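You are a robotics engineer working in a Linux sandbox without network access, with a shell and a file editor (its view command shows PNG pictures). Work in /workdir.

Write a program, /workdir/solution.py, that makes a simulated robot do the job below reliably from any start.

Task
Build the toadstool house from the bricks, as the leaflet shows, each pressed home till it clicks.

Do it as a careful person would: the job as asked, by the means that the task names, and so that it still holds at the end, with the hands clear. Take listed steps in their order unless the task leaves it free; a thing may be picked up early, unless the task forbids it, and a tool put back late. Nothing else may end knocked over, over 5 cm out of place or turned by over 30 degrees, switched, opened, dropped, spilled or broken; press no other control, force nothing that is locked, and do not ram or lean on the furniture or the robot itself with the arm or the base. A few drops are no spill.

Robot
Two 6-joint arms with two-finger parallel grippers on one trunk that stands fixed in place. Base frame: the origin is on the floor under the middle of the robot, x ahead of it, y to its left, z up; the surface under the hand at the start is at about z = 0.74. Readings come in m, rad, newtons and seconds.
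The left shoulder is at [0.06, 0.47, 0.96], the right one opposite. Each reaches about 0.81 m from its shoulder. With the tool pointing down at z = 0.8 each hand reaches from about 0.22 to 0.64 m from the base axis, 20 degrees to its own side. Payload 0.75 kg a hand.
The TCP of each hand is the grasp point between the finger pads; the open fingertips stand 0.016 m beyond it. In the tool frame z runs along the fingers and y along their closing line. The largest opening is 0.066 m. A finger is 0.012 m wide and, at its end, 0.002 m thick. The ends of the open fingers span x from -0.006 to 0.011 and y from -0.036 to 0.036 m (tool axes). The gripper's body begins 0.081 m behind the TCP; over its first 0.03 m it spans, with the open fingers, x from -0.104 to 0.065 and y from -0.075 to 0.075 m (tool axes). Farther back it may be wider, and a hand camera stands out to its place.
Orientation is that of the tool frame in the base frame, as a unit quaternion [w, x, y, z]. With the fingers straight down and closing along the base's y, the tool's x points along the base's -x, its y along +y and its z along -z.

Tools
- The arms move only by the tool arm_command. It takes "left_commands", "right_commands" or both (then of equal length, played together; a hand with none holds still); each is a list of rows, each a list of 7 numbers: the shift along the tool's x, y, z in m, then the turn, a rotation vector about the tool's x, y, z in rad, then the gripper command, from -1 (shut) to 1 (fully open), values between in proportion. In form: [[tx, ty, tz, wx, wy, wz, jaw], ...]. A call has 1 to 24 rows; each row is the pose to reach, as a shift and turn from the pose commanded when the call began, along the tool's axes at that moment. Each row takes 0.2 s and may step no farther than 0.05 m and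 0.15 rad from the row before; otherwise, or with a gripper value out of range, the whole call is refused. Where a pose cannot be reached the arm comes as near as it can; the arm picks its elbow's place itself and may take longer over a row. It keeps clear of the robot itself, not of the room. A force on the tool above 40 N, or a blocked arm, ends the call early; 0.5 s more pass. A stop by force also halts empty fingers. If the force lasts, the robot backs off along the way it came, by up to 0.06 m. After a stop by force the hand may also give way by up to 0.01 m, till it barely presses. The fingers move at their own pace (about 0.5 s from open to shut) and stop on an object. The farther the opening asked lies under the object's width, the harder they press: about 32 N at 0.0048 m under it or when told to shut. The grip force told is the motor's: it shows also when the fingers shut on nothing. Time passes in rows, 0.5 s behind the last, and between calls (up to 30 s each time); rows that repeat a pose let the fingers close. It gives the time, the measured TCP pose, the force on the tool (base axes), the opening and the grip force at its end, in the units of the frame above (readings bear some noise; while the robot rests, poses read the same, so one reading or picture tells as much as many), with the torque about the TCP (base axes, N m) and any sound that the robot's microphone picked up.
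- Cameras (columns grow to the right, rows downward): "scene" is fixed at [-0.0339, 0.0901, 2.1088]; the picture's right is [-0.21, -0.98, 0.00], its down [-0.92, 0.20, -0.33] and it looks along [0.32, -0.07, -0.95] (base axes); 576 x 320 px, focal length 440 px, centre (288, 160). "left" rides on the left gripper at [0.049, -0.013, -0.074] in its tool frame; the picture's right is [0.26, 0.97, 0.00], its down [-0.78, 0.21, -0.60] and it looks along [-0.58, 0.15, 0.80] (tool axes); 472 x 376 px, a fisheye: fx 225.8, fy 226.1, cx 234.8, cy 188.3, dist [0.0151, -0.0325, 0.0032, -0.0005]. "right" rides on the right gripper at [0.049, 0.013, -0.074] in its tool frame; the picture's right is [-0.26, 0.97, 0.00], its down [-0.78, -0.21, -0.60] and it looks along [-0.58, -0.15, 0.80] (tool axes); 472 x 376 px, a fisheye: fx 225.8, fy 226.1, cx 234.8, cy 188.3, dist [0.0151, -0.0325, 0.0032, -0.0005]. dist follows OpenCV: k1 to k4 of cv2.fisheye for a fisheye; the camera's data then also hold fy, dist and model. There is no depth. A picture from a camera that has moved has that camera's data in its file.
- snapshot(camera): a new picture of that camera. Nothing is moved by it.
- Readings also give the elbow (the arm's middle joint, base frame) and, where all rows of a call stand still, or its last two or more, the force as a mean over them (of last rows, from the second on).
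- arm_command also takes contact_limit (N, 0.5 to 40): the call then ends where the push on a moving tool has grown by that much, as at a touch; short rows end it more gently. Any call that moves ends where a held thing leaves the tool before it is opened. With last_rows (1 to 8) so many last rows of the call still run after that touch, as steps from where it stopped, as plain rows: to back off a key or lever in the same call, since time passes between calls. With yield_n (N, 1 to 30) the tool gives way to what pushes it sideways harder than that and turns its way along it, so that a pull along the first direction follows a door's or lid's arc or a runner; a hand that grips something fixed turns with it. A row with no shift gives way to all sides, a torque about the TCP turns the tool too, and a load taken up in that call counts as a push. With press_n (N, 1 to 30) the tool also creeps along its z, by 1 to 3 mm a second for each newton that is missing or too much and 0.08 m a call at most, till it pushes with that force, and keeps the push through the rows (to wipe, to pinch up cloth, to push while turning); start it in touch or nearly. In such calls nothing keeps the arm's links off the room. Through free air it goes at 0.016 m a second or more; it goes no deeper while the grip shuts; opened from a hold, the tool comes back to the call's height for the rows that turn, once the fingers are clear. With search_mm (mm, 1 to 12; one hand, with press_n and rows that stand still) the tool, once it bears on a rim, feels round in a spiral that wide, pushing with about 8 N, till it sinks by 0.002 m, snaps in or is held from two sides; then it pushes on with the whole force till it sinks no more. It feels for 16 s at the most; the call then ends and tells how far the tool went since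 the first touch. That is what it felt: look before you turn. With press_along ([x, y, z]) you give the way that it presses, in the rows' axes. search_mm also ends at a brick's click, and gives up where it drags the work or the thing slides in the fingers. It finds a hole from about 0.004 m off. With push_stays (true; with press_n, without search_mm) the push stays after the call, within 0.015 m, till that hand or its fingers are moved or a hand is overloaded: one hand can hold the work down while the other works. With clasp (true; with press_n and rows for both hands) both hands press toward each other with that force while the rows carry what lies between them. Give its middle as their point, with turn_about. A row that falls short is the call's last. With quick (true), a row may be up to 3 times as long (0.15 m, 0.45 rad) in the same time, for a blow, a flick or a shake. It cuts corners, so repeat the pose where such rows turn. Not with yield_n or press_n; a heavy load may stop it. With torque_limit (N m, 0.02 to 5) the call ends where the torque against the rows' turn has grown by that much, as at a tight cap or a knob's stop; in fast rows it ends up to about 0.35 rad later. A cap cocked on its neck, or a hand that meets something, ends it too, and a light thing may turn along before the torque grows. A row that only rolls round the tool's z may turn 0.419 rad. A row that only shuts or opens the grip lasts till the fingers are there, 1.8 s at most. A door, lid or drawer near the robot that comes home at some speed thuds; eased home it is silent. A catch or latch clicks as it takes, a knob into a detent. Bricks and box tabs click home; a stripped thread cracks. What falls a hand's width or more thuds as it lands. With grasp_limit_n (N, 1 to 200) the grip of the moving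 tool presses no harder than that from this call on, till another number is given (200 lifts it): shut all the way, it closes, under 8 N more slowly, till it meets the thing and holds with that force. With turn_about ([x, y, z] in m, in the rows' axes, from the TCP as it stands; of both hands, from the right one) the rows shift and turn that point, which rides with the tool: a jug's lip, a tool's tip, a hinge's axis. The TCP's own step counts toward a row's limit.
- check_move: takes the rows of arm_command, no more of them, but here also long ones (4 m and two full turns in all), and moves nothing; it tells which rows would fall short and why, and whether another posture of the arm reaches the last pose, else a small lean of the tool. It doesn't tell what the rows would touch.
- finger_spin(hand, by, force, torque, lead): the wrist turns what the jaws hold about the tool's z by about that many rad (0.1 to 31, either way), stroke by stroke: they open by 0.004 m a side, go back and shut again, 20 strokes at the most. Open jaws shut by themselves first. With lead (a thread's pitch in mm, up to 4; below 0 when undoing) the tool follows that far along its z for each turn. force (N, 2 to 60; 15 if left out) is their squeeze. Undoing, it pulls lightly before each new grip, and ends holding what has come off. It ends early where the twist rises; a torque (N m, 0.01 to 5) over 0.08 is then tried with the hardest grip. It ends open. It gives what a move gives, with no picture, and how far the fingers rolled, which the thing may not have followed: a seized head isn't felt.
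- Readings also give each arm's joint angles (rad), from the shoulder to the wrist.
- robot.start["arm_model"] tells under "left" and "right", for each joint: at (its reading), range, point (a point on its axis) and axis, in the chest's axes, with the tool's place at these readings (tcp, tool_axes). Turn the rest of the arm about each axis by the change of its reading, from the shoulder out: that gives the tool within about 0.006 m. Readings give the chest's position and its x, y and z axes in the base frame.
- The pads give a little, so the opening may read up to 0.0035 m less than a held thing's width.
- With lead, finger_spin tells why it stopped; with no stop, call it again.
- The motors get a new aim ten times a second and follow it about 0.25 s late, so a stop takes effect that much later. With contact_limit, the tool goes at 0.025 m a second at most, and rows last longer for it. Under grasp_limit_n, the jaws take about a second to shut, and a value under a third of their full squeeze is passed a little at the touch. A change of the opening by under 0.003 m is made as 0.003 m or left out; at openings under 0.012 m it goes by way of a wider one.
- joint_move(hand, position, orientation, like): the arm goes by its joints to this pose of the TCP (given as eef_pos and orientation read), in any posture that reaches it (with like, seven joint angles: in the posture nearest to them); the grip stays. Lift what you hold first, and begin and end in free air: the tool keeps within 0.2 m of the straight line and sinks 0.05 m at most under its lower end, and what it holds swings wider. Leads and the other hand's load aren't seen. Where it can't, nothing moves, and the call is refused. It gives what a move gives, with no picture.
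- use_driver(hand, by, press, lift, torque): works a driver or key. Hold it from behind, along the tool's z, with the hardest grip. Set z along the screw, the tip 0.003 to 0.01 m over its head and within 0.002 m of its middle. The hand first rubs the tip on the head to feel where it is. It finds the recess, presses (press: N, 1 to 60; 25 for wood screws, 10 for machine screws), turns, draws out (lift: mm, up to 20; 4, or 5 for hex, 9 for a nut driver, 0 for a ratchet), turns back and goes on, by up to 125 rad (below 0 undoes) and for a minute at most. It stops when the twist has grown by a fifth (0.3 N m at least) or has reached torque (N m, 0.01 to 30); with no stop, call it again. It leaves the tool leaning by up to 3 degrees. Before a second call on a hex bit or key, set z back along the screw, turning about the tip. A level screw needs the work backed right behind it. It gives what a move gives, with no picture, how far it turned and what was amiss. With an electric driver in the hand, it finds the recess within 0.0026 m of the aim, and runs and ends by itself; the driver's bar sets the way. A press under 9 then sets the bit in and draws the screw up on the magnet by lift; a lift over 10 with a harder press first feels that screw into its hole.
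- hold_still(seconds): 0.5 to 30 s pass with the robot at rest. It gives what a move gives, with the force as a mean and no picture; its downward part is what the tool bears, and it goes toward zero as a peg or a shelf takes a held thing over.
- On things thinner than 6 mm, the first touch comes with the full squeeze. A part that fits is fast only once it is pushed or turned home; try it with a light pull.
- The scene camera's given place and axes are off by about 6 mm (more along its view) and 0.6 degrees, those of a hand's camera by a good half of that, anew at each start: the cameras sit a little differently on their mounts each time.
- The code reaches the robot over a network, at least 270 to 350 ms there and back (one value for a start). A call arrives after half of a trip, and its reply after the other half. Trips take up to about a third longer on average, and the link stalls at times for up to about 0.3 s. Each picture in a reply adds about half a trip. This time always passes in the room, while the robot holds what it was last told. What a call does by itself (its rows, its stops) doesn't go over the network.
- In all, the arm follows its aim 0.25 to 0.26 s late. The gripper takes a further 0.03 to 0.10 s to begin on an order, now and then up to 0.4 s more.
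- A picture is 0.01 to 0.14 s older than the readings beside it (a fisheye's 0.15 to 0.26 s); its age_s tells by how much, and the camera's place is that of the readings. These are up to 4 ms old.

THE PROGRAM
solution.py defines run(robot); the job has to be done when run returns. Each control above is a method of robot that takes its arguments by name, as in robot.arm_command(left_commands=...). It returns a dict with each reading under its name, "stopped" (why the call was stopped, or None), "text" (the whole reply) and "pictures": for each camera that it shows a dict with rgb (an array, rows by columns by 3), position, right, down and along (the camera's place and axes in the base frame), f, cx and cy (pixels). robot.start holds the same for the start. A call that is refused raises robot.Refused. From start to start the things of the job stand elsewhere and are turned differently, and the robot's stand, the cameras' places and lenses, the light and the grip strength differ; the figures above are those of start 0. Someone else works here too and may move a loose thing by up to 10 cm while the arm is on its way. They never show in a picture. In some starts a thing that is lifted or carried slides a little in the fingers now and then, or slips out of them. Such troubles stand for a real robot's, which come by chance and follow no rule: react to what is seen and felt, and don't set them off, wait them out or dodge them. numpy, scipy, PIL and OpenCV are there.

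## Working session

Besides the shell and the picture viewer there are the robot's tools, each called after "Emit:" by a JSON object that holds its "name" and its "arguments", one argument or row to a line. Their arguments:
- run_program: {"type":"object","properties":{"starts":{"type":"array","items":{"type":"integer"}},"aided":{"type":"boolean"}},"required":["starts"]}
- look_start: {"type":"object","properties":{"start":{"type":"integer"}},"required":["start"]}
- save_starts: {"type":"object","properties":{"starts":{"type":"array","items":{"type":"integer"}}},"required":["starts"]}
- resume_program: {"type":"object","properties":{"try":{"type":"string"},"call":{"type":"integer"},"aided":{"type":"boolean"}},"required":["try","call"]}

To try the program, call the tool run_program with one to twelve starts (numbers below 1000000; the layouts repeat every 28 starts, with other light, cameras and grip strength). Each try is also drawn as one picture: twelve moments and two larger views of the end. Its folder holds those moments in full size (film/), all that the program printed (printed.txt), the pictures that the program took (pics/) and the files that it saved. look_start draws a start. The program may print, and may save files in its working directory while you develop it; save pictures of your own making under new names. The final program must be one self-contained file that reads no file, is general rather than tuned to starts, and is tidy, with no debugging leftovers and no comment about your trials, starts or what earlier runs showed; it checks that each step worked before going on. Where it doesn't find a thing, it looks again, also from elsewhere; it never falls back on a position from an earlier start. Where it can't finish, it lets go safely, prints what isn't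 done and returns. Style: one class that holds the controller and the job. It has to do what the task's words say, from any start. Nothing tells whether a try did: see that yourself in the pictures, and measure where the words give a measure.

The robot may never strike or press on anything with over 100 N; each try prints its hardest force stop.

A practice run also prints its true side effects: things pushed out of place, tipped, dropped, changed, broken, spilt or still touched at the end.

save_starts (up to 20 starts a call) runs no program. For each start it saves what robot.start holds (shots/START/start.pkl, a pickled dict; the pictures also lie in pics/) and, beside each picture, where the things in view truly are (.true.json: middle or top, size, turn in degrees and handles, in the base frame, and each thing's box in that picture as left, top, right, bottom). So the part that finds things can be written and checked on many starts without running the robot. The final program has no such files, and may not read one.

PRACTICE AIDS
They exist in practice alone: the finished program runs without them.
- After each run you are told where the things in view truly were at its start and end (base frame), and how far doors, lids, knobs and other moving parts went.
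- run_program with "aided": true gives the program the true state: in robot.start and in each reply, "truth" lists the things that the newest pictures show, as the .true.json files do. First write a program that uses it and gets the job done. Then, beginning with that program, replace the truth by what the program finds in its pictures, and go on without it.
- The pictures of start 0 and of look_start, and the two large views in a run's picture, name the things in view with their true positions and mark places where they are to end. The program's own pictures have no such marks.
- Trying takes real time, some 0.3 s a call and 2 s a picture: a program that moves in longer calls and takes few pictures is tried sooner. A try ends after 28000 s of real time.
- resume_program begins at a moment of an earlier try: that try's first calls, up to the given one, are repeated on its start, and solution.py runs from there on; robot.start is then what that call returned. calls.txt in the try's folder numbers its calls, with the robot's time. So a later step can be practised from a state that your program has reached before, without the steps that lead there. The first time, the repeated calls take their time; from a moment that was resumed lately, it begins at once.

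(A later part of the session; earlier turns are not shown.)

```bash
cd /workdir; cat src/a_geometry* src/b_shapes* src/c_vision*
```

```text
"""Builds the toadstool house of the leaflet from toy bricks with two arms and their cameras."""
from itertools import islice
from types import SimpleNamespace as Record

import cv2
import numpy as np
from scipy.spatial.transform import Rotation

TABLE = 0.74
PITCH, BRICK_H, PLATE_H = 0.016, 0.0192, 0.0064
STUD_H, STUD_R, HOLE_R = 0.0042, 0.0047, 0.0030
WIDE, FORCE_LIMIT = 0.066, 36
UP = np.array([0.0, 0.0, 1.0])
DOWN = np.diag([-1.0, 1.0, -1.0])


# ---------------------------------------------------------------- rigid motions

def turn(vector):
    return Rotation.from_rotvec(vector).as_matrix()


def turn_of(matrix):
    return Rotation.from_matrix(matrix[:3, :3]).as_rotvec()


def rot_y(angle):
    c, s = np.cos(angle), np.sin(angle)
    return np.array([[c, 0, s], [0, 1, 0], [-s, 0, c]])


def rot_z(angle):
    c, s = np.cos(angle), np.sin(angle)
    return np.array([[c, -s, 0], [s, c, 0], [0, 0, 1]])


def pose(rotation=np.eye(3), place=(0, 0, 0)):
    result = np.eye(4)
    result[:3, :3], result[:3, 3] = rotation, place
    return result


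def shift(x=0.0, y=0.0, z=0.0):
    return pose(place=(x, y, z))


def on_table(xy, yaw):
    return pose(rot_z(yaw), (xy[0], xy[1], TABLE))


def inverse(frame):
    return pose(frame[:3, :3].T, -frame[:3, :3].T @ frame[:3, 3])


def apply(frame, points):
    return np.asarray(points) @ frame[:3, :3].T + frame[:3, 3]


def yaw_of(frame):
    return np.arctan2(frame[1, 0], frame[0, 0])


def gap(a, b):
    """The shift and turn that take frame b to frame a, in the axes that both are given in."""
    return np.r_[a[:3, 3] - b[:3, 3], turn_of(a[:3, :3] @ b[:3, :3].T)]


def nudged(frame, step):
    return pose(turn(step[3:]) @ frame[:3, :3], frame[:3, 3] + step[:3])


def grid(*axes):
    return np.stack(np.meshgrid(*axes, indexing="ij"), -1).reshape(-1, len(axes))


def span(half, step):
    return np.arange(-np.floor(half / step + 1e-6), np.floor(half / step + 1e-6) + 1) * step


norm = np.linalg.norm


# ---------------------------------------------------------------- the bricks' shapes

EDGE, STUD, HOLE = 0, 1, 2


def make_shape(columns, rows, height, form="box"):
    """A brick about the middle of its foot: convex solids, edge samples and skin samples."""
    a, b, h = columns * PITCH / 2 - 1e-4, rows * PITCH / 2 - 1e-4, height
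    studs = grid(np.arange(columns) - (columns - 1) / 2, np.arange(rows) - (rows - 1) / 2, [0]) * PITCH + h * UP
    edges, solids = [], []

    def line(p, q):
        p, q = np.array(p), np.array(q)
        count = max(1, int(norm(q - p) / 0.0025))
        edges.extend(np.r_[p + (q - p) * (i + 0.5) / count, (q - p) / norm(q - p), EDGE] for i in range(count))

    def circle(centre, radius, count, role):
        for t in (np.arange(count) + 0.5) * 2 * np.pi / count:
            edges.append(np.r_[centre + radius * np.array([np.cos(t), np.sin(t), 0]), -np.sin(t), np.cos(t), 0, role])

    profile = [(-a, 0), (a, 0), (a, h), (-a, h)]
    if form == "slope":
        profile, studs = [(-a, 0), (a, 0), (a, 0.0067), (0, h), (-a, h)], studs[studs[:, 0] < 0]
    prisms, sides = [profile], list(zip(profile, profile[1:] + profile[:1]))
    if form == "arch":
        c = a - PITCH
        prisms = [[(x0, z), (x1, z), (x1, h), (x0, h)] for x0, x1, z in ((-a, -c, 0), (c, a, 0), (-c, c, 0.0128))]
        sides = sides[1:] + [((-a, 0), (-c, 0)), ((c, 0), (a, 0))]
    if form == "round":
        t = np.arange(16) * np.pi / 8
        solids.append(np.r_[np.c_[np.cos(t), np.sin(t), 0 * t, 0 * t - 0.985 * a], [[0, 0, -1, 0], [0, 0, 1, -h]]])
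        for z in (0, h):
            circle(z * UP, a, 40, EDGE)
    else:
        for (x0, z0), (x1, z1) in sides:
            for y in (-b, b):
                line((x0, y, z0), (x1, y, z1))
        for x, z in profile:
            line((x, -b, z), (x, b, z))
        for prism in prisms:
            planes = [[0, 1, 0, -b], [0, -1, 0, -b]]
            for (x0, z0), (x1, z1) in zip(prism, prism[1:] + prism[:1]):
                n = np.array([z1 - z0, x0 - x1]) / np.hypot(z1 - z0, x0 - x1)
                planes.append([n[0], 0, n[1], -n @ (x0, z0)])
            solids.append(np.array(planes))
    for stud in studs:
        circle(stud + STUD_H * UP, STUD_R, 10, STUD)
        circle(stud + STUD_H * UP, HOLE_R, 10, HOLE)
    inner = grid(span(a - 0.002, 0.0045), span(b - 0.002, 0.0045), np.arange(0.002, h, 0.005))
    inner = inner[np.any([(inner @ s[:, :3].T + s[:, 3]).max(1) < -0.001 for s in solids], 0)]
    ring = grid(span(a + 0.006, 0.003), span(b + 0.006, 0.003), [0.002, h])
    beyond = norm(ring[:, :2], axis=1) - a if form == "round" else (np.abs(ring[:, :2]) - (a, b)).max(1)
    return Record(half=np.array([a, b]), height=h, studs=studs, solids=solids, edges=np.array(edges), inner=inner,
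                  ring=ring[(beyond > 0.0015) & (beyond < 0.0055)], corners=grid([-a, a], [-b, b], [0, h + STUD_H]),
                  period={"slope": 2 * np.pi}.get(form, np.pi / 2 if columns == rows else np.pi))


SHAPES = {"base": make_shape(8, 6, PLATE_H), "2x2": make_shape(2, 2, BRICK_H), "2x4": make_shape(4, 2, BRICK_H),
          "flat": make_shape(4, 2, PLATE_H), "slope": make_shape(2, 2, BRICK_H, "slope"),
          "arch": make_shape(6, 2, BRICK_H, "arch"), "round": make_shape(2, 2, BRICK_H, "round")}


def hides(shape, frame, points, eye, through=False):
    """Which points the shape hides from the eye; with through, which sight lines meet it at all."""
    points, eye = apply(inverse(frame), points), apply(inverse(frame), eye)
    way = eye - points
    first = -9.0 if through else 0.0
    hidden = np.zeros(len(points), bool)
    for planes in shape.solids:
        rate = way @ planes[:, :3].T
        rate[np.abs(rate) < 1e-12] = 1e-12
        t = -(points @ planes[:, :3].T + planes[:, 3] + (-0.001 if through else 0.0002)) / rate
        hidden |= np.where(rate < 0, t, first).max(1).clip(first) < np.where(rate > 0, t, 1).min(1)
    for part in (0.15, 0.55, 0.95):
        t = (shape.height + STUD_H * part - points[:, 2]) / np.where(np.abs(way[:, 2]) < 1e-9, 1e-9, way[:, 2])
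        at = points[:, :2] + t[:, None] * way[:, :2]
        near = (t > first) & (t < 1) & (np.abs(at) < shape.half + 0.001).all(1)
        hidden[near] |= (norm(at[near, None] - shape.studs[:, :2], axis=2) < STUD_R + 0.0004).any(1)
    return hidden


# ---------------------------------------------------------------- pictures

HUES = {"red": (0, 26), "orange": (-49, 20), "yellow": (-86, 17), "green": (-153, 35), "blue": (122, 35)}
COLOURS = list(HUES) + ["white"]


def given_pose(picture):
    u, _, v = np.linalg.svd(np.stack([picture["right"], picture["down"], picture["along"]], 1))
    return pose(u @ v, picture["position"])


def project(view, points):
    lens, local = view.lens, apply(inverse(view.pose), points)
    if "dist" not in lens:
        return local[..., :2] / local[..., 2:] * lens["f"] + (lens["cx"], lens["cy"])
    radius = np.hypot(local[..., 0], local[..., 1]) + 1e-12
    angle = np.arctan2(radius, local[..., 2])
    scale = angle * np.polyval(np.r_[lens["dist"][::-1], 1], np.minimum(angle, 1.5) ** 2) / radius
    return local[..., :2] * scale[..., None] * (lens["f"], lens["fy"]) + (lens["cx"], lens["cy"])


def unproject(view, pixels, height):
    """Where the sight lines of the pixels meet the level plane at this height."""
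    lens = view.lens
    flat = (np.asarray(pixels, float) - (lens["cx"], lens["cy"])) / (lens["f"], lens.get("fy", lens["f"]))
    way = np.concatenate([flat, np.ones_like(flat[..., :1])], -1)
    if "dist" in lens:
        angle = radius = norm(flat, axis=-1, keepdims=True) + 1e-12
        for _ in range(5):
            angle = np.minimum(radius / np.polyval(np.r_[lens["dist"][::-1], 1], angle ** 2), 1.5)
        way = np.concatenate([flat / radius * np.sin(angle), np.cos(angle)], -1)
    way = way @ view.pose[:3, :3].T
    return view.pose[:3, 3] + way * (height - view.pose[2, 3]) / np.minimum(way[..., 2:], -1e-3)


def lookup(layer, pixels):
    rows = np.clip(pixels[..., 1] + 0.5, 0, layer.shape[0] - 1).astype(int)
    return layer[rows, np.clip(pixels[..., 0] + 0.5, 0, layer.shape[1] - 1).astype(int)]


def make_view(picture, camera=None):
    """A picture with its camera's pose, the parts of it that the robot covers, and its colour and edge layers."""
    view = Record(lens=picture, pose=given_pose(picture) if camera is None else camera)
    image = view.image = cv2.GaussianBlur(picture["rgb"].astype(np.float32), (0, 0), 0.7)
    top, low = image.max(2), image.min(2)
    pixels = grid(np.arange(image.shape[1], step=4), np.arange(image.shape[0], step=4))
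    floor = unproject(view, pixels, TABLE)
    plain = lookup((low > 70) & (low > 0.5 * top), pixels)
    work = plain & (np.abs(floor[:, :2] - (0.43, 0.03)) < (0.17, 0.5)).all(1)
    table = view.table = np.median(lookup(image, pixels[work if work.sum() > 200 else plain | ~plain.any()]), 0) + 1
    dark = (top < min(105, 0.52 * table.max())) & (top - low < 14 + 0.15 * top)
    dark = cv2.morphologyEx(dark.astype(np.uint8), cv2.MORPH_OPEN, np.ones((3, 3), np.uint8))
    _, labels, stats, _ = cv2.connectedComponentsWithStats(dark)
    robot = (stats[:, 4] > 600)[labels] & (labels > 0)
    view.clear = cv2.dilate(robot.astype(np.uint8), np.ones((7, 7), np.uint8)) == 0
    view.clear[:3] = view.clear[-3:] = view.clear[:, :3] = view.clear[:, -3:] = False
    logs = np.log(image / table + 0.06)
    redness, blueness = logs[..., 0] - logs[..., 1], logs[..., 2] - logs[..., 1]
    chroma, hue = np.hypot(redness, blueness), np.degrees(np.arctan2(blueness, redness))
    strong = np.clip((chroma - 0.3) / 0.25, 0, 1)
    layers = [strong * (np.abs((hue - middle + 180) % 360 - 180) < half) for middle, half in HUES.values()]
    view.pale = (0.9 * blueness - 0.4 * redness) * (1 - strong)
    layers.append(np.clip(view.pale / 0.11, 0, 1))
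    view.colours = np.stack(layers, 2).astype(np.float32)
    gx, gy = (cv2.Sobel(image, cv2.CV_32F, *order) / 8 for order in ((1, 0), (0, 1)))
    power = (gx * gx + gy * gy).sum(2, keepdims=True)
    view.grain = np.stack([(gx * gx - gy * gy).sum(2), 2 * (gx * gy).sum(2)], 2) / (power + 5.0 ** 2)
    return view


def unhidden(view, points, solids, through=False):
    keep = np.ones(len(points), bool)
    for kind, frame in solids:
        keep[keep] = ~hides(SHAPES[kind], frame, points[keep], view.pose[:3, 3], through)
    return keep


def visible_edges(view, parts, frame, others, masked=True):
    """Rows of point, direction and role, in the frame's axes, of the parts' edges that the camera can see."""
    edges = np.vstack([np.c_[apply(p.pose, e[:, :3]), e[:, 3:6] @ p.pose[:3, :3].T, e[:, 6]]
                       for p in parts for e in [SHAPES[p.kind].edges]])
    if masked:
        edges = edges[lookup(view.clear, project(view, apply(frame, edges[:, :3])))]
    return edges[unhidden(view, apply(frame, edges[:, :3]), [(p.kind, frame @ p.pose) for p in parts] + list(others))]


def across(view, frame, edges):
    """The edge samples in the room and in the picture, and their normals there (inward on a circle)."""
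    points = apply(frame, edges[:, :3])
    pixels = project(view, points)
    along = project(view, points + 1e-4 * edges[:, 3:6] @ frame[:3, :3].T) - pixels
    return points, pixels, along[:, ::-1] * (1, -1) / (norm(along, axis=1, keepdims=True) + 1e-12)


def edge_offsets(view, pixels, normals, roles, reach):
    """How far along its normal each sample's edge lies in the picture, and how much to trust that."""
    steps = span(reach + 0.5, 0.5)
    at = (pixels[:, None] + steps[:, None] * normals[:, None]).astype(np.float32)
    profile = cv2.remap(view.image, at[..., 0], at[..., 1], cv2.INTER_LINEAR, borderMode=cv2.BORDER_REPLICATE)
    slope, steps = profile[:, 2:] - profile[:, :-2], steps[1:-1]
    signed = slope.sum(2) / np.sqrt(3) * np.where(roles == HOLE, -1, 1)[:, None]
    power = np.where(roles[:, None] == EDGE, norm(slope, axis=2), signed.clip(0))
    left, middle, right = power[:, :-2], power[:, 1:-1], power[:, 2:]
    merit = ((middle >= left) & (middle > right)) * np.sqrt(middle) * np.exp(-0.72 * (steps[1:-1] / reach) ** 2)
    best = (np.arange(len(pixels)), merit.argmax(1))
    left, middle, right = left[best], middle[best], right[best]
    offsets = steps[1:-1][best[1]] + 0.25 * (left - right) / np.minimum(left - 2 * middle + right, -1e-6)
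    return offsets.clip(-reach, reach), (merit[best] > 0) * middle ** 2 / (middle ** 2 + 8.0 ** 2)


def fit_edges(view, edges_at, frame, spread, reaches=(4, 3, 2, 2, 1.5)):
    """Moves the frame till its edges lie on those of the picture; spread is its doubt along and about its axes."""
    start, edges = frame, None
    axes = np.kron(np.eye(2), start[:3, :3])
    prior = axes @ np.diag(np.asarray(spread, float) ** -2) @ axes.T
    for index, reach in enumerate(reaches):
        edges = edges_at(frame) if index % 2 == 0 else edges
        if len(edges) < 12:
            return Record(pose=start, match=0.0, count=0, information=np.zeros((6, 6)))
        points, pixels, normals = across(view, frame, edges)
        offsets, trust = edge_offsets(view, pixels, normals, edges[:, 6], reach)
        rates = np.stack([((project(view, points + 1e-5 * d) - pixels) * normals).sum(1) * 1e5 for d in np.eye(3)], 1)
        rates = np.c_[rates, np.cross(points - frame[:3, 3], rates)]
        step = np.zeros(6)
        for power in (1, 1, 2, 2):
            weights = trust / (1 + ((offsets - rates @ step) / (0.25 * reach)) ** 2) ** power
            information = rates.T @ (rates * weights[:, None])
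            step = np.linalg.solve(information + prior, rates.T @ (weights * offsets) - prior @ gap(frame, start))
        frame = nudged(frame, step)
    match = float(np.mean(trust * (np.abs(offsets - rates @ step) < 0.8)))
    return Record(pose=frame, match=match, count=len(edges), information=information)


def colour_samples(view, parts, frame, others):
    """Points, in the frame's axes, that should show a part's colour (weight above 0) or should not (below 0)."""
    points, colours, weights = [], [], []
    solids = [(p.kind, frame @ p.pose) for p in parts]
    for index, part in enumerate(parts):
        shape = SHAPES[part.kind]
        rest = solids[:index] + solids[index + 1:] + list(others)
        inner, ring = apply(part.pose, shape.inner), apply(part.pose, shape.ring)
        inner = inner[unhidden(view, apply(frame, inner), rest)]
        ring = ring[unhidden(view, apply(frame, ring), solids + list(others), through=True)]
        for chosen, sign in ((inner, 1.0), (ring, -1.0)):
            points.append(chosen)
            colours += [COLOURS.index(part.colour)] * len(chosen)
            weights += [sign] * len(chosen)
    return np.vstack(points), np.array(colours, int), np.array(weights)


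def colour_score(view, samples, frame, moves):
    """For each shift of the frame: the share of right colour within the outline, less that just outside it."""
    points, colours, signs = samples
    pixels = project(view, apply(frame, points) + moves[:, None])
    shown = np.take_along_axis(lookup(view.colours, pixels), colours[None, :, None], 2)[..., 0]
    clear = lookup(view.clear, pixels)
    inside, outside = (((shown * clear) @ side) / np.maximum(clear @ side, 0.35 * side.sum() + 1)
                       for side in (1.0 * (signs > 0), 1.0 * (signs < 0)))
    return inside - outside


def thinned(count, most):
    return np.random.default_rng(0).permutation(count)[:most]


def search(view, parts, guess, reach, yaws, others=(), keep=2):
    """The likeliest frames within reach of the guess, turned by any of the yaws, by colour and run of the edges."""
    step = max(0.002, reach / 12)
    moves = grid(span(reach, step), span(reach, step), [0])
    blur = 0.5 * step * view.lens["f"] / norm(guess[:3, 3] - view.pose[:3, 3])
    grain = cv2.GaussianBlur(view.grain * view.clear[..., None], (0, 0), max(blur, 0.5))
    found = []
    for yaw in yaws:
        frame = pose(rot_z(yaw) @ guess[:3, :3], guess[:3, 3])
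        edges = visible_edges(view, parts, frame, others, masked=False)
        points, _, normals = across(view, frame, edges[thinned(len(edges), 260)])
        doubled = np.c_[normals[:, 0] ** 2 - normals[:, 1] ** 2, 2 * normals.prod(1)]
        score = (lookup(grain, project(view, points + moves[:, None])) * doubled).sum(2).mean(1)
        samples = colour_samples(view, parts, frame, others)
        score += 0.6 * colour_score(view, [s[thinned(len(s), 260)] for s in samples], frame, moves)
        found += [(score[i], moves[i], yaw) for i in np.argsort(-score)[:12]]
    best = []
    for _, move, yaw in sorted(found, key=lambda entry: -entry[0]):
        if len(best) < keep and all(norm(move - m) > 3 * step or abs(yaw - y) > 0.4 for m, y in best):
            best.append((move, yaw))
    return [pose(rot_z(yaw) @ guess[:3, :3], guess[:3, 3] + move) for move, yaw in best]


def locate(view, parts, guesses, spread, others=(), masked=True):
    """The best fit of the parts from any of the guesses; its merit joins the edges' and the colours' match."""
    def edges_at(frame):
        return visible_edges(view, parts, frame, others, masked)

    fits = [fit_edges(view, edges_at, guess, spread, (5, 4, 3, 3, 2, 2, 1.5)) for guess in guesses]
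    for fit in fits:
        fit.colour = colour_score(view, colour_samples(view, parts, fit.pose, others), fit.pose, np.zeros((1, 3)))[0]
        fit.merit = fit.match + 0.5 * fit.colour
    return max(fits, key=lambda fit: fit.merit)


def part(kind, colour, frame=np.eye(4)):
    return Record(kind=kind, colour=colour, pose=frame)
```

```bash
cd /workdir; cat src/d_arm* src/e_room* src/f_find* src/g_plan*
```

```text
# ---------------------------------------------------------------- the arms

SIDE = {"left": 1, "right": -1}
SHOULDER = {hand: np.array([0.06, 0.47 * side, 0.96]) for hand, side in SIDE.items()}
PARKED = {hand: pose(DOWN, (0.3, 0.47 * side, 1.0)) for hand, side in SIDE.items()}
UPPER_ARM, FOREARM, HAND = np.array([0.0595, 0, 0.3]), 0.3, 0.1997
JOINT_LOW = np.array([-3.05, -1.815, 0.035, -3.05, -1.83, -3.05])
JOINT_HIGH = np.array([3.05, 1.2217, 3.1, 3.05, 2.199, 3.05])


def chain(hand, q):
    """The tool's frame at the joint angles (waist, shoulder, elbow, roll, wrist, spin), and its Jacobian."""
    waist = rot_z(q[0])
    elbow = SHOULDER[hand] + waist @ rot_y(q[1]) @ UPPER_ARM
    forearm = waist @ rot_y(q[1] + q[2])
    wrist = elbow + FOREARM * forearm[:, 2]
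    rolled = forearm @ rot_z(q[3])
    tool = rolled @ rot_y(q[4]) @ rot_z(q[5])
    tip = wrist + HAND * tool[:, 2]
    axes = np.array([UP, waist[:, 1], waist[:, 1], forearm[:, 2], rolled[:, 1], tool[:, 2]])
    levers = tip - np.array([SHOULDER[hand], SHOULDER[hand], elbow, wrist, wrist, wrist])
    return pose(tool, tip), np.c_[np.cross(axes, levers), axes].T


def joints_for(hand, tool):
    """The joint angles, elbow up, for this frame of the tool; out of reach, the arm is stretched toward it."""
    wrist = tool[:3, 3] - HAND * tool[:3, 2] - SHOULDER[hand]
    upper, crank = norm(UPPER_ARM), np.arctan2(UPPER_ARM[0], UPPER_ARM[2])
    cosine = (wrist @ wrist - upper ** 2 - FOREARM ** 2) / (2 * upper * FOREARM)
    bend, waist = np.arccos(np.clip(cosine, -1, 0.99)), np.arctan2(wrist[1], wrist[0])
    rise = np.arctan2(norm(wrist[:2]), wrist[2]) - np.arctan2(FOREARM * np.sin(bend), upper + FOREARM * np.cos(bend))
    rest = (rot_z(waist) @ rot_y(rise + bend)).T @ tool[:3, :3]
    return np.array([waist, rise - crank, bend + crank, np.arctan2(rest[1, 2], rest[0, 2]),
                     np.arccos(np.clip(rest[2, 2], -1, 1)), np.arctan2(rest[2, 1], -rest[2, 0])])


def joint_margin(hand, tool):
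    """How far, in rad, the joints stay from their ends, from a stretched elbow and from a straight wrist."""
    q = joints_for(hand, tool)
    return min((q - JOINT_LOW).min(), (JOINT_HIGH - q).min(), q[2] - 0.4, q[4] - 0.15, 1.9 - abs(q[3]))


def reading_pose(reading, hand):
    rotation = Rotation.from_quat(np.roll(reading[hand + "_orientation"], -1)).as_matrix()
    return pose(rotation, reading[hand + "_eef_pos"])


# The open fingers' tips in the tool's frame: the outline that the hand's camera sees of each.
FINGERTIP = np.array([[10.9, 43.6, 1], [9.05, 33, 16], [-1.25, 33, 16], [-6.6, 34.4, 1]]) / 1000


def camera_mount(picture, tool):
    """The camera's frame in the tool's, corrected by where the open fingertips show in its picture."""
    view, edges = make_view(picture), []
    for side in (-1, 1):
        corners = (FINGERTIP * (1, side, 1))[::-side]
        edges += [np.r_[a + (b - a) * t, (b - a) / norm(b - a), STUD]
                  for a, b in zip(corners, corners[1:]) for t in np.linspace(0.15, 0.85, 8)]
    edges = np.array(edges)
    moves = grid(span(0.009, 0.001), span(0.009, 0.001), span(0.008, 0.002))
    normals = across(view, tool, edges)[2]
    pixels = project(view, apply(tool, edges[:, :3] + moves[:, None]))
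    brightness = view.image.max(2)
    contrast = (lookup(brightness, pixels + 2 * normals) - lookup(brightness, pixels - 2 * normals)).clip(-30, 50)
    start = tool @ shift(*moves[contrast.mean(1).argmax()])
    seen = fit_edges(view, lambda _: edges, start, [0.006] * 3 + [1e-5] * 3, (3, 2.5, 2, 2)).pose
    return inverse(seen) @ view.pose


# The joints' stiffness in N m/rad, and how far a joint's aim leads it when it moves back or forth, in rad.
STIFFNESS = np.array([43, 265, 227, 11.5, 37, 10])


def leads(hand, q):
    reach = norm(chain(hand, q)[0][:2, 3] - SHOULDER[hand][:2])
    return np.array([[-2.6, -8 - 66 * reach, -12, -0.5, -6.5, -3.6], [2.3, 5 - 20 * reach, 3.5, 1.0, 1.8, 2.2]]) / 1000


def easy_aim(hand, q):
    """The aims under which the joints stay where they are."""
    return q + leads(hand, q).mean(0) * (1, 1, 1, 1, 0, 1)


# How far an arm may truly be from its readings: joint offsets, sag with reach, the tool's seat, and a local rest.
ARM_DOUBT = np.array([0.02] + [0.03] * 7 + [0.002] * 3 + [0.007] * 3 + [0.0007] * 3 + [0.003] * 3)
LOCAL = slice(14, 20)


def true_tool(hand, q, errors):
    reach = norm(chain(hand, q)[0][:2, 3] - SHOULDER[hand][:2]) - 0.5
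    tool = chain(hand, q + errors[:6] + reach * np.r_[0, errors[6:8], 0, 0, 0])[0]
    return nudged(tool @ nudged(np.eye(4), errors[8:14]), errors[LOCAL])


PAD, TIP = (0.002, 0, 0.011), (0.009, 0, 0.016)


def grasp_frame(x, y, tips, heading, lean):
    """The tool over a point, fingers leaning toward the heading, with their lowest corner at the height tips."""
    tool = pose(rot_z(heading) @ rot_y(-lean) @ DOWN)
    pad, corner = apply(tool, [PAD, TIP])
    return shift(x - pad[0], y - pad[1], tips - corner[2]) @ tool


# ---------------------------------------------------------------- the room

CELL = 0.002
CELLS = grid(np.arange(-0.8, 0.8, CELL), np.arange(0, 1.1, CELL))[:, ::-1].reshape(800, 550, 2)
SHEET, SHEET_LEAN = np.array([0.425, 0.30]), np.radians(30)

# The gripper's body, its camera and what lies behind them, as points in the tool's frame.
BODY = np.vstack([grid(np.linspace(-0.104, 0.065, 9), np.linspace(-0.075, 0.075, 8), [-0.078]),
                  grid([0.04, 0.055, 0.07], span(0.03, 0.015), [-0.069]), grid([0.085], span(0.03, 0.015), [-0.09]),
                  grid(np.linspace(-0.13, 0.08, 8), span(0.06, 0.03), [-0.14]), grid(*[span(0.05, 0.025)] * 2, [-0.2])])


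def cell_of(points):
    return (points[..., :2] - CELLS[0, 0]) / CELL


def hand_points(opening):
    across_, out, side, back = grid(np.linspace(0, 1, 4), [0, 0.5, 1], [-1, 1], np.linspace(0, 0.31, 10) ** 2).T
    x = (1 - across_) * (-0.002 - 0.36 * back) + across_ * (0.009 + 0.13 * back)
    y = side * (opening / 2 + out * np.minimum(0.003 + 0.6 * back, 0.042))
    return np.vstack([np.c_[x, y, 0.016 - back], BODY])


def clearance(heights, hand, tool, points):
    """How high the points that ride with the tool, and the forearm, stay above the map of heights."""
    wrist = tool[:3, 3] - HAND * tool[:3, 2]
    forearm = wrist + np.outer(np.linspace(0, 0.4, 10), (SHOULDER[hand] - wrist) * (1, 1, 0)) - 0.05 * UP
    points = np.vstack([apply(tool, points), forearm])
    return (points[:, 2] - lookup(heights, cell_of(points))).min()


def height_map(ground, solids, margin):
    """The heights of the ground and the solids on it, each grown sideways by the margin."""
    heights = ground.copy()
    for kind, frame in sorted(solids, key=lambda solid: apply(solid[1], SHAPES[solid[0]].corners)[:, 2].max()):
        corners = apply(frame, SHAPES[kind].corners)
        cv2.fillConvexPoly(heights, cv2.convexHull(cell_of(corners).round().astype(np.int32)), corners[:, 2].max())
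    size = 2 * round(margin / CELL) + 1
    return cv2.dilate(np.maximum(heights, ground), cv2.getStructuringElement(cv2.MORPH_ELLIPSE, (size, size)))


def on_sheet(flat):
    """Points of the leaflet, given from its middle, in the frame of its lower edge."""
    up = flat[:, 1] + SHEET[1] / 2
    return np.c_[up * np.sin(SHEET_LEAN), flat[:, 0], up * np.cos(SHEET_LEAN)]


def ground_with(leaflet):
    behind, aside = np.moveaxis((CELLS - leaflet[:2, 3]) @ leaflet[:2, :2], 2, 0) + [[[0.008]], [[0]]]
    under = (behind > 0) & (behind < 0.35) & (np.abs(aside) < SHEET[0] / 2 + 0.012)
    return (TABLE + under * np.minimum(0.01 + behind / np.tan(SHEET_LEAN), 0.275)).astype(np.float32)


def find_leaflet(view):
    """The frame of the leaflet's lower edge: a sheet full of print, lighter than what lies round it."""
    grey = view.image.min(2)
    paper = cv2.morphologyEx(grey, cv2.MORPH_CLOSE, np.ones((27, 27), np.uint8))
    ink = cv2.GaussianBlur(((grey < 0.65 * paper) & view.clear).astype(np.float32), (0, 0), 4).clip(0, 0.2) - 0.06
    light = cv2.GaussianBlur(np.log(view.image[..., 2] + 20), (0, 0), 1)
    flat = grid(span(0.25, 0.025), span(0.175, 0.025))
    beyond = (np.abs(flat) - SHEET / 2).max(1)
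    points, signs = on_sheet(flat), 1.0 * (beyond < -0.014) - (beyond > 0.004)
    border = grid(np.linspace(-1, 1, 20), [-1, 1])
    rims = [on_sheet(np.vstack([border, border[:, ::-1]]) * (SHEET / 2 + out)) for out in (-0.006, 0.006)]
    best = on_table((0.7, 0.05), 0)
    for reach, step, swing, weight in ((0.36, 0.02, 0.8, 0), (0.05, 0.005, 0.24, 1.5), (0.008, 0.002, 0.03, 1.5)):
        moves, found = grid(span(reach, step), span(reach, step), [0]), []
        for frame in (best @ pose(rot_z(yaw)) for yaw in span(swing, swing / 8)):
            face, inner, outer = (project(view, apply(frame, p) + moves[:, None]) for p in (points, *rims))
            edge = (lookup(light, inner) - lookup(light, outer)).clip(-0.15, 0.15)
            score = lookup(ink * view.clear, face) @ signs
            score += weight * (edge * lookup(view.clear, inner) * lookup(view.clear, outer)).sum(1)
            found.append((score.max(), shift(*moves[score.argmax()]) @ frame))
        score, best = max(found, key=lambda entry: entry[0])
    return best if score > 15 else None


# ---------------------------------------------------------------- finding bricks

NEAR = 0.30


def outline(view, points, grow=0):
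    """The part of the picture that a convex body with these corners covers."""
    a, b = np.triu_indices(len(points), 1)
    points = np.vstack([points[a] + t * (points[b] - points[a]) for t in np.linspace(0, 1, 5)])
    mask = np.zeros(view.clear.shape, np.uint8)
    points = points[apply(inverse(view.pose), points)[:, 2] > 0.01]
    if len(points):
        hull = cv2.convexHull(project(view, points).round().astype(np.int32))
        cv2.fillConvexPoly(mask, hull, 1)
        cv2.polylines(mask, [hull], True, 1, 2 * grow + 1)
    return mask > 0


def patches(view, covered, reach):
    """Colour, place and area of each brick-sized patch within reach of the camera."""
    floor = np.dstack([CELLS[::2, ::2], np.full(CELLS[::2, ::2].shape[:2], TABLE + 0.012)])
    pixels = project(view, floor)
    ahead = apply(inverse(view.pose), floor)
    free = lookup(view.clear & ~covered, pixels) & (ahead[..., 2] > 0.3 * norm(ahead, axis=2))
    free &= (norm(ahead, axis=2) < reach + 0.06) & (np.abs(floor[..., :2] - (0.5, 0)) < (0.33, 0.68)).all(2)
    coloured = cv2.dilate(view.colours[..., :-1].max(2), np.ones((5, 5))) > 0.3
    usual = cv2.medianBlur((128 + 300 * view.pale).clip(0, 255).astype(np.uint8), 91) / 300 - 128 / 300
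    white = (cv2.GaussianBlur(view.pale, (0, 0), 1) > usual.clip(-0.08, 0.04) + 0.06) & ~coloured
    found = []
    for index, colour in enumerate(COLOURS):
        mask = (lookup(white if colour == "white" else view.colours[..., index] > 0.5, pixels) & free).astype(np.uint8)
        for operation in (cv2.MORPH_CLOSE, cv2.MORPH_OPEN):
            mask = cv2.morphologyEx(mask, operation, np.ones((3, 3), np.uint8))
        _, _, stats, middles = cv2.connectedComponentsWithStats(mask)
        for cells, middle in zip(stats[1:, 4], middles[1:]):
            place, area = np.r_[CELLS[0, 0] + 2 * CELL * middle, TABLE], cells * (2 * CELL) ** 2
            if 0.0005 < area < (0.02 if colour == "green" else 0.009) and norm(place - view.pose[:3, 3]) < reach:
                found.append(Record(colour=colour, place=place, area=area))
    return found


def share_shown(view, parts, frame):
    """How much of the parts' outline lies in the clear part of the picture."""
    return lookup(view.clear, project(view, apply(frame, SHAPES[parts[0].kind].ring))).mean()


def dark_holes(view, shape, frame):
    """The count of the studs whose holes show dark, less that of the studs that show none."""
    angles = np.arange(8) * np.pi / 4
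    tops, rim = shape.studs + STUD_H * UP, 0.0043 * np.c_[np.cos(angles), np.sin(angles), 0 * angles]
    holes, rims, grey = project(view, apply(frame, tops)), project(view, apply(frame, tops[:, None] + rim)), view.image.sum(2)
    contrast = 1 - lookup(grey, holes) / (np.median(lookup(grey, rims), 1) + 1)
    return (np.clip(contrast / 0.06, 0, 2) - 1) @ lookup(view.clear, holes)


def identify(view, parts, place, others):
    """The best fit of the parts, turned any way, near this place, with the evidence that it is they."""
    shape = SHAPES[parts[0].kind]
    yaws = np.arange(0, (shape.period if len(parts) == 1 else 2 * np.pi) - 0.01, np.pi / (12 if shape.half[0] < 0.04 else 20))
    guesses = search(view, parts, on_table(place, 0), 0.007 + 0.35 * shape.half[0], yaws, others)
    fit = locate(view, parts, guesses, [0.01, 0.01, 0.003, 0.03, 0.03, 0.2], others)
    fit.parts = parts
    fit.evidence = fit.count * (fit.match - 0.4) + 100 * fit.colour + 10 * dark_holes(view, shape, fit.pose)
    return fit


def convincing(parts, fit):
    needed = 0.2 if any(p.colour == "white" for p in parts) else max(1.15 - fit.match, 0.45)
    return fit.count > 40 and fit.match > 0.38 and fit.colour > needed


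# ---------------------------------------------------------------- the leaflet's steps

# The round bricks go in beside the finished house: the hand leans away from it, turned and tilted by so much.
ROUND_WAYS = [(0.7, 0.47), (0.35, 0.47), (0.0, 0.5), (-0.25, 0.61)]


def make_step(colour, kind, column, level, row=3.5):
    """A brick with its middle at this column and row of the base plate; slopes fall away from the house's middle."""
    place = ((column - 3.5) * PITCH, (row - 2.5) * PITCH, PLATE_H + level * BRICK_H)
    step = part(kind, colour, pose(rot_z(np.pi * (column < 3.5)), place))
    step.ways = [(0, 0), (np.pi, 0)]
    if kind == "round":
        step.ways = [(np.sign(place[0]) * (np.pi / 2 + inward), lean) for inward, lean in ROUND_WAYS]
    step.grasps = [grasp_frame(0, 0, finger_height(kind), heading, lean) for heading, lean in step.ways]
    return step


def finger_height(kind):
    return 0.001 if kind == "flat" else 0.0075


STEPS = [make_step(*entry) for entry in (
    ("white", "2x2", 1.5, 0), ("white", "2x2", 5.5, 0), ("yellow", "2x2", 1.5, 1), ("yellow", "2x2", 5.5, 1),
    ("white", "arch", 3.5, 2), ("red", "2x4", 1.5, 3), ("red", "2x4", 5.5, 3),
    ("white", "2x2", 2.5, 4), ("red", "2x2", 4.5, 4), ("red", "slope", 0.5, 4), ("red", "slope", 6.5, 4),
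    ("red", "2x2", 3.5, 5), ("red", "slope", 1.5, 5), ("white", "slope", 5.5, 5), ("red", "flat", 3.5, 6),
    ("orange", "round", 0.5, 0, 0.5), ("blue", "round", 6.5, 0, 0.5))]
BASE = part("base", "green")


def alike(a, b):
    return (a.kind, a.colour) == (b.kind, b.colour)


def heading_to(hand, point):
    return np.arctan2(point[1] - SHOULDER[hand][1], point[0] - SHOULDER[hand][0])


def reach_to(hand, points):
    return norm(np.asarray(points)[..., :2] - SHOULDER[hand][:2], axis=-1)


def twins(kind, frame):
    """All frames in which the brick looks the same."""
    return [frame @ pose(rot_z(yaw)) for yaw in np.arange(0, 6.2, SHAPES[kind].period)]


def between(a, b, count):
    return [nudged(a, t * gap(b, a)) for t in np.linspace(0, 1, count)]


def opening_for(hand, tool, heights, askew=False):
    """The widest opening at which the hand can come to this pose round a brick, or 0."""
    if joint_margin(hand, tool) > 0:
        for opening in (0.056,) if askew else (0.048, 0.042, 0.038):
            points = hand_points(opening)
            if min(clearance(heights, hand, tool @ shift(z=-back), points) for back in (0, 0.02)) > 0:
                return opening
    return 0


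def ways_to_take(hand, kind, frame, heights):
    """The grasps by which the hand can take a brick: the tool in its frame, before and after the fingers turn it."""
    shape, far = SHAPES[kind], reach_to(hand, frame[:3, 3])
    square = shape.half[0] < PITCH
    for skew, lean in grid([0, 0.15, -0.15, 0.3, -0.3, 0.5, -0.5][:7 if square else 5], [0, 0.2, 0.38, 0.54, 0.68, 0.85]):
        for x in {0, (PITCH - shape.half[0]).round(3) * (lean > 0.5), (0.009 - shape.half[0]).round(3) * (lean > 0.8)}:
            for quarter in range(0, 4, 1 if square else 2) if far + x < 0.61 + 0.2 * lean else ():
                tips = finger_height("flat" if kind == "slope" and quarter % 2 else kind)
                before, after = (pose(rot_z(quarter * np.pi / 2)) @ grasp_frame(x, 0, tips, heading, lean)
                                 for heading in (skew, skew * (kind == "round")))
                if opening_for(hand, frame @ before, heights, not np.allclose(before, after)):
                    risk = 3 * abs(skew) + (tips < finger_height(kind)) + 0.5 * (shape.half[0] + x < 0.012)
                    yield Record(lean=lean, before=before, after=after, risk=risk)


def stud_pairs(kind, heading, point, weight=120):
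    """The pairs of studs that the fingertips can rest on, those nearest to this heading and point first."""
    studs, pairs = SHAPES[kind].studs + STUD_H * UP, []
    for a, b in zip(*np.triu_indices(len(studs), 1)):
        apart, middle = studs[b] - studs[a], (studs[a] + studs[b]) / 2
        swing = (np.arctan2(apart[1], apart[0]) - heading) % np.pi - np.pi / 2
        if norm(apart) < 0.059:
            pairs.append(Record(place=middle + 0.003 * rot_z(heading + swing)[:, 0], heading=heading + swing,
                                opening=norm(apart) - 0.0025,
                                cost=2 * abs(swing) + weight * norm(middle[:2] - point) - 20 * norm(apart)))
    return sorted(pairs, key=lambda pair: pair.cost)


def touch_on(hand, frame, pair, leans, heights):
    """The tool, in the thing's frame, with its fingertips on the studs at the first lean that will do, or None."""
    points = hand_points(pair.opening)
    for lean in leans:
        touch = grasp_frame(*pair.place, pair.heading, lean)
        if joint_margin(hand, frame @ touch) > 0.05 and clearance(heights, hand, frame @ touch, points) > 0.001:
            return touch
    return None


def house_solids(site, steps):
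    return [(step.kind, site @ step.pose) for step in steps]


def building_grasp(hand, site, step):
    """The step's grasp that leaves the joints room and leans least across the arm, and that room."""
    def room(grasp):
        tool = site @ step.pose @ grasp
        margin = min(joint_margin(hand, tool), joint_margin(hand, shift(z=0.03) @ tool), 0.2)
        return margin, -round(abs(rot_z(heading_to(hand, tool[:3, 3]))[:, 1] @ tool[:3, 2]), 3)

    grasp = max(step.grasps, key=room)
    return grasp, room(grasp)[0]


def can_build(hand, site, steps, ground, margin):
    """Whether the hand reaches the steps on a base plate at this site, with the leaflet out of the way."""
    return all(room > margin and clearance(ground, hand, site @ step.pose @ grasp, hand_points(0.048)) > 0.01
               for step in steps for grasp, room in [building_grasp(hand, site, step)])
```

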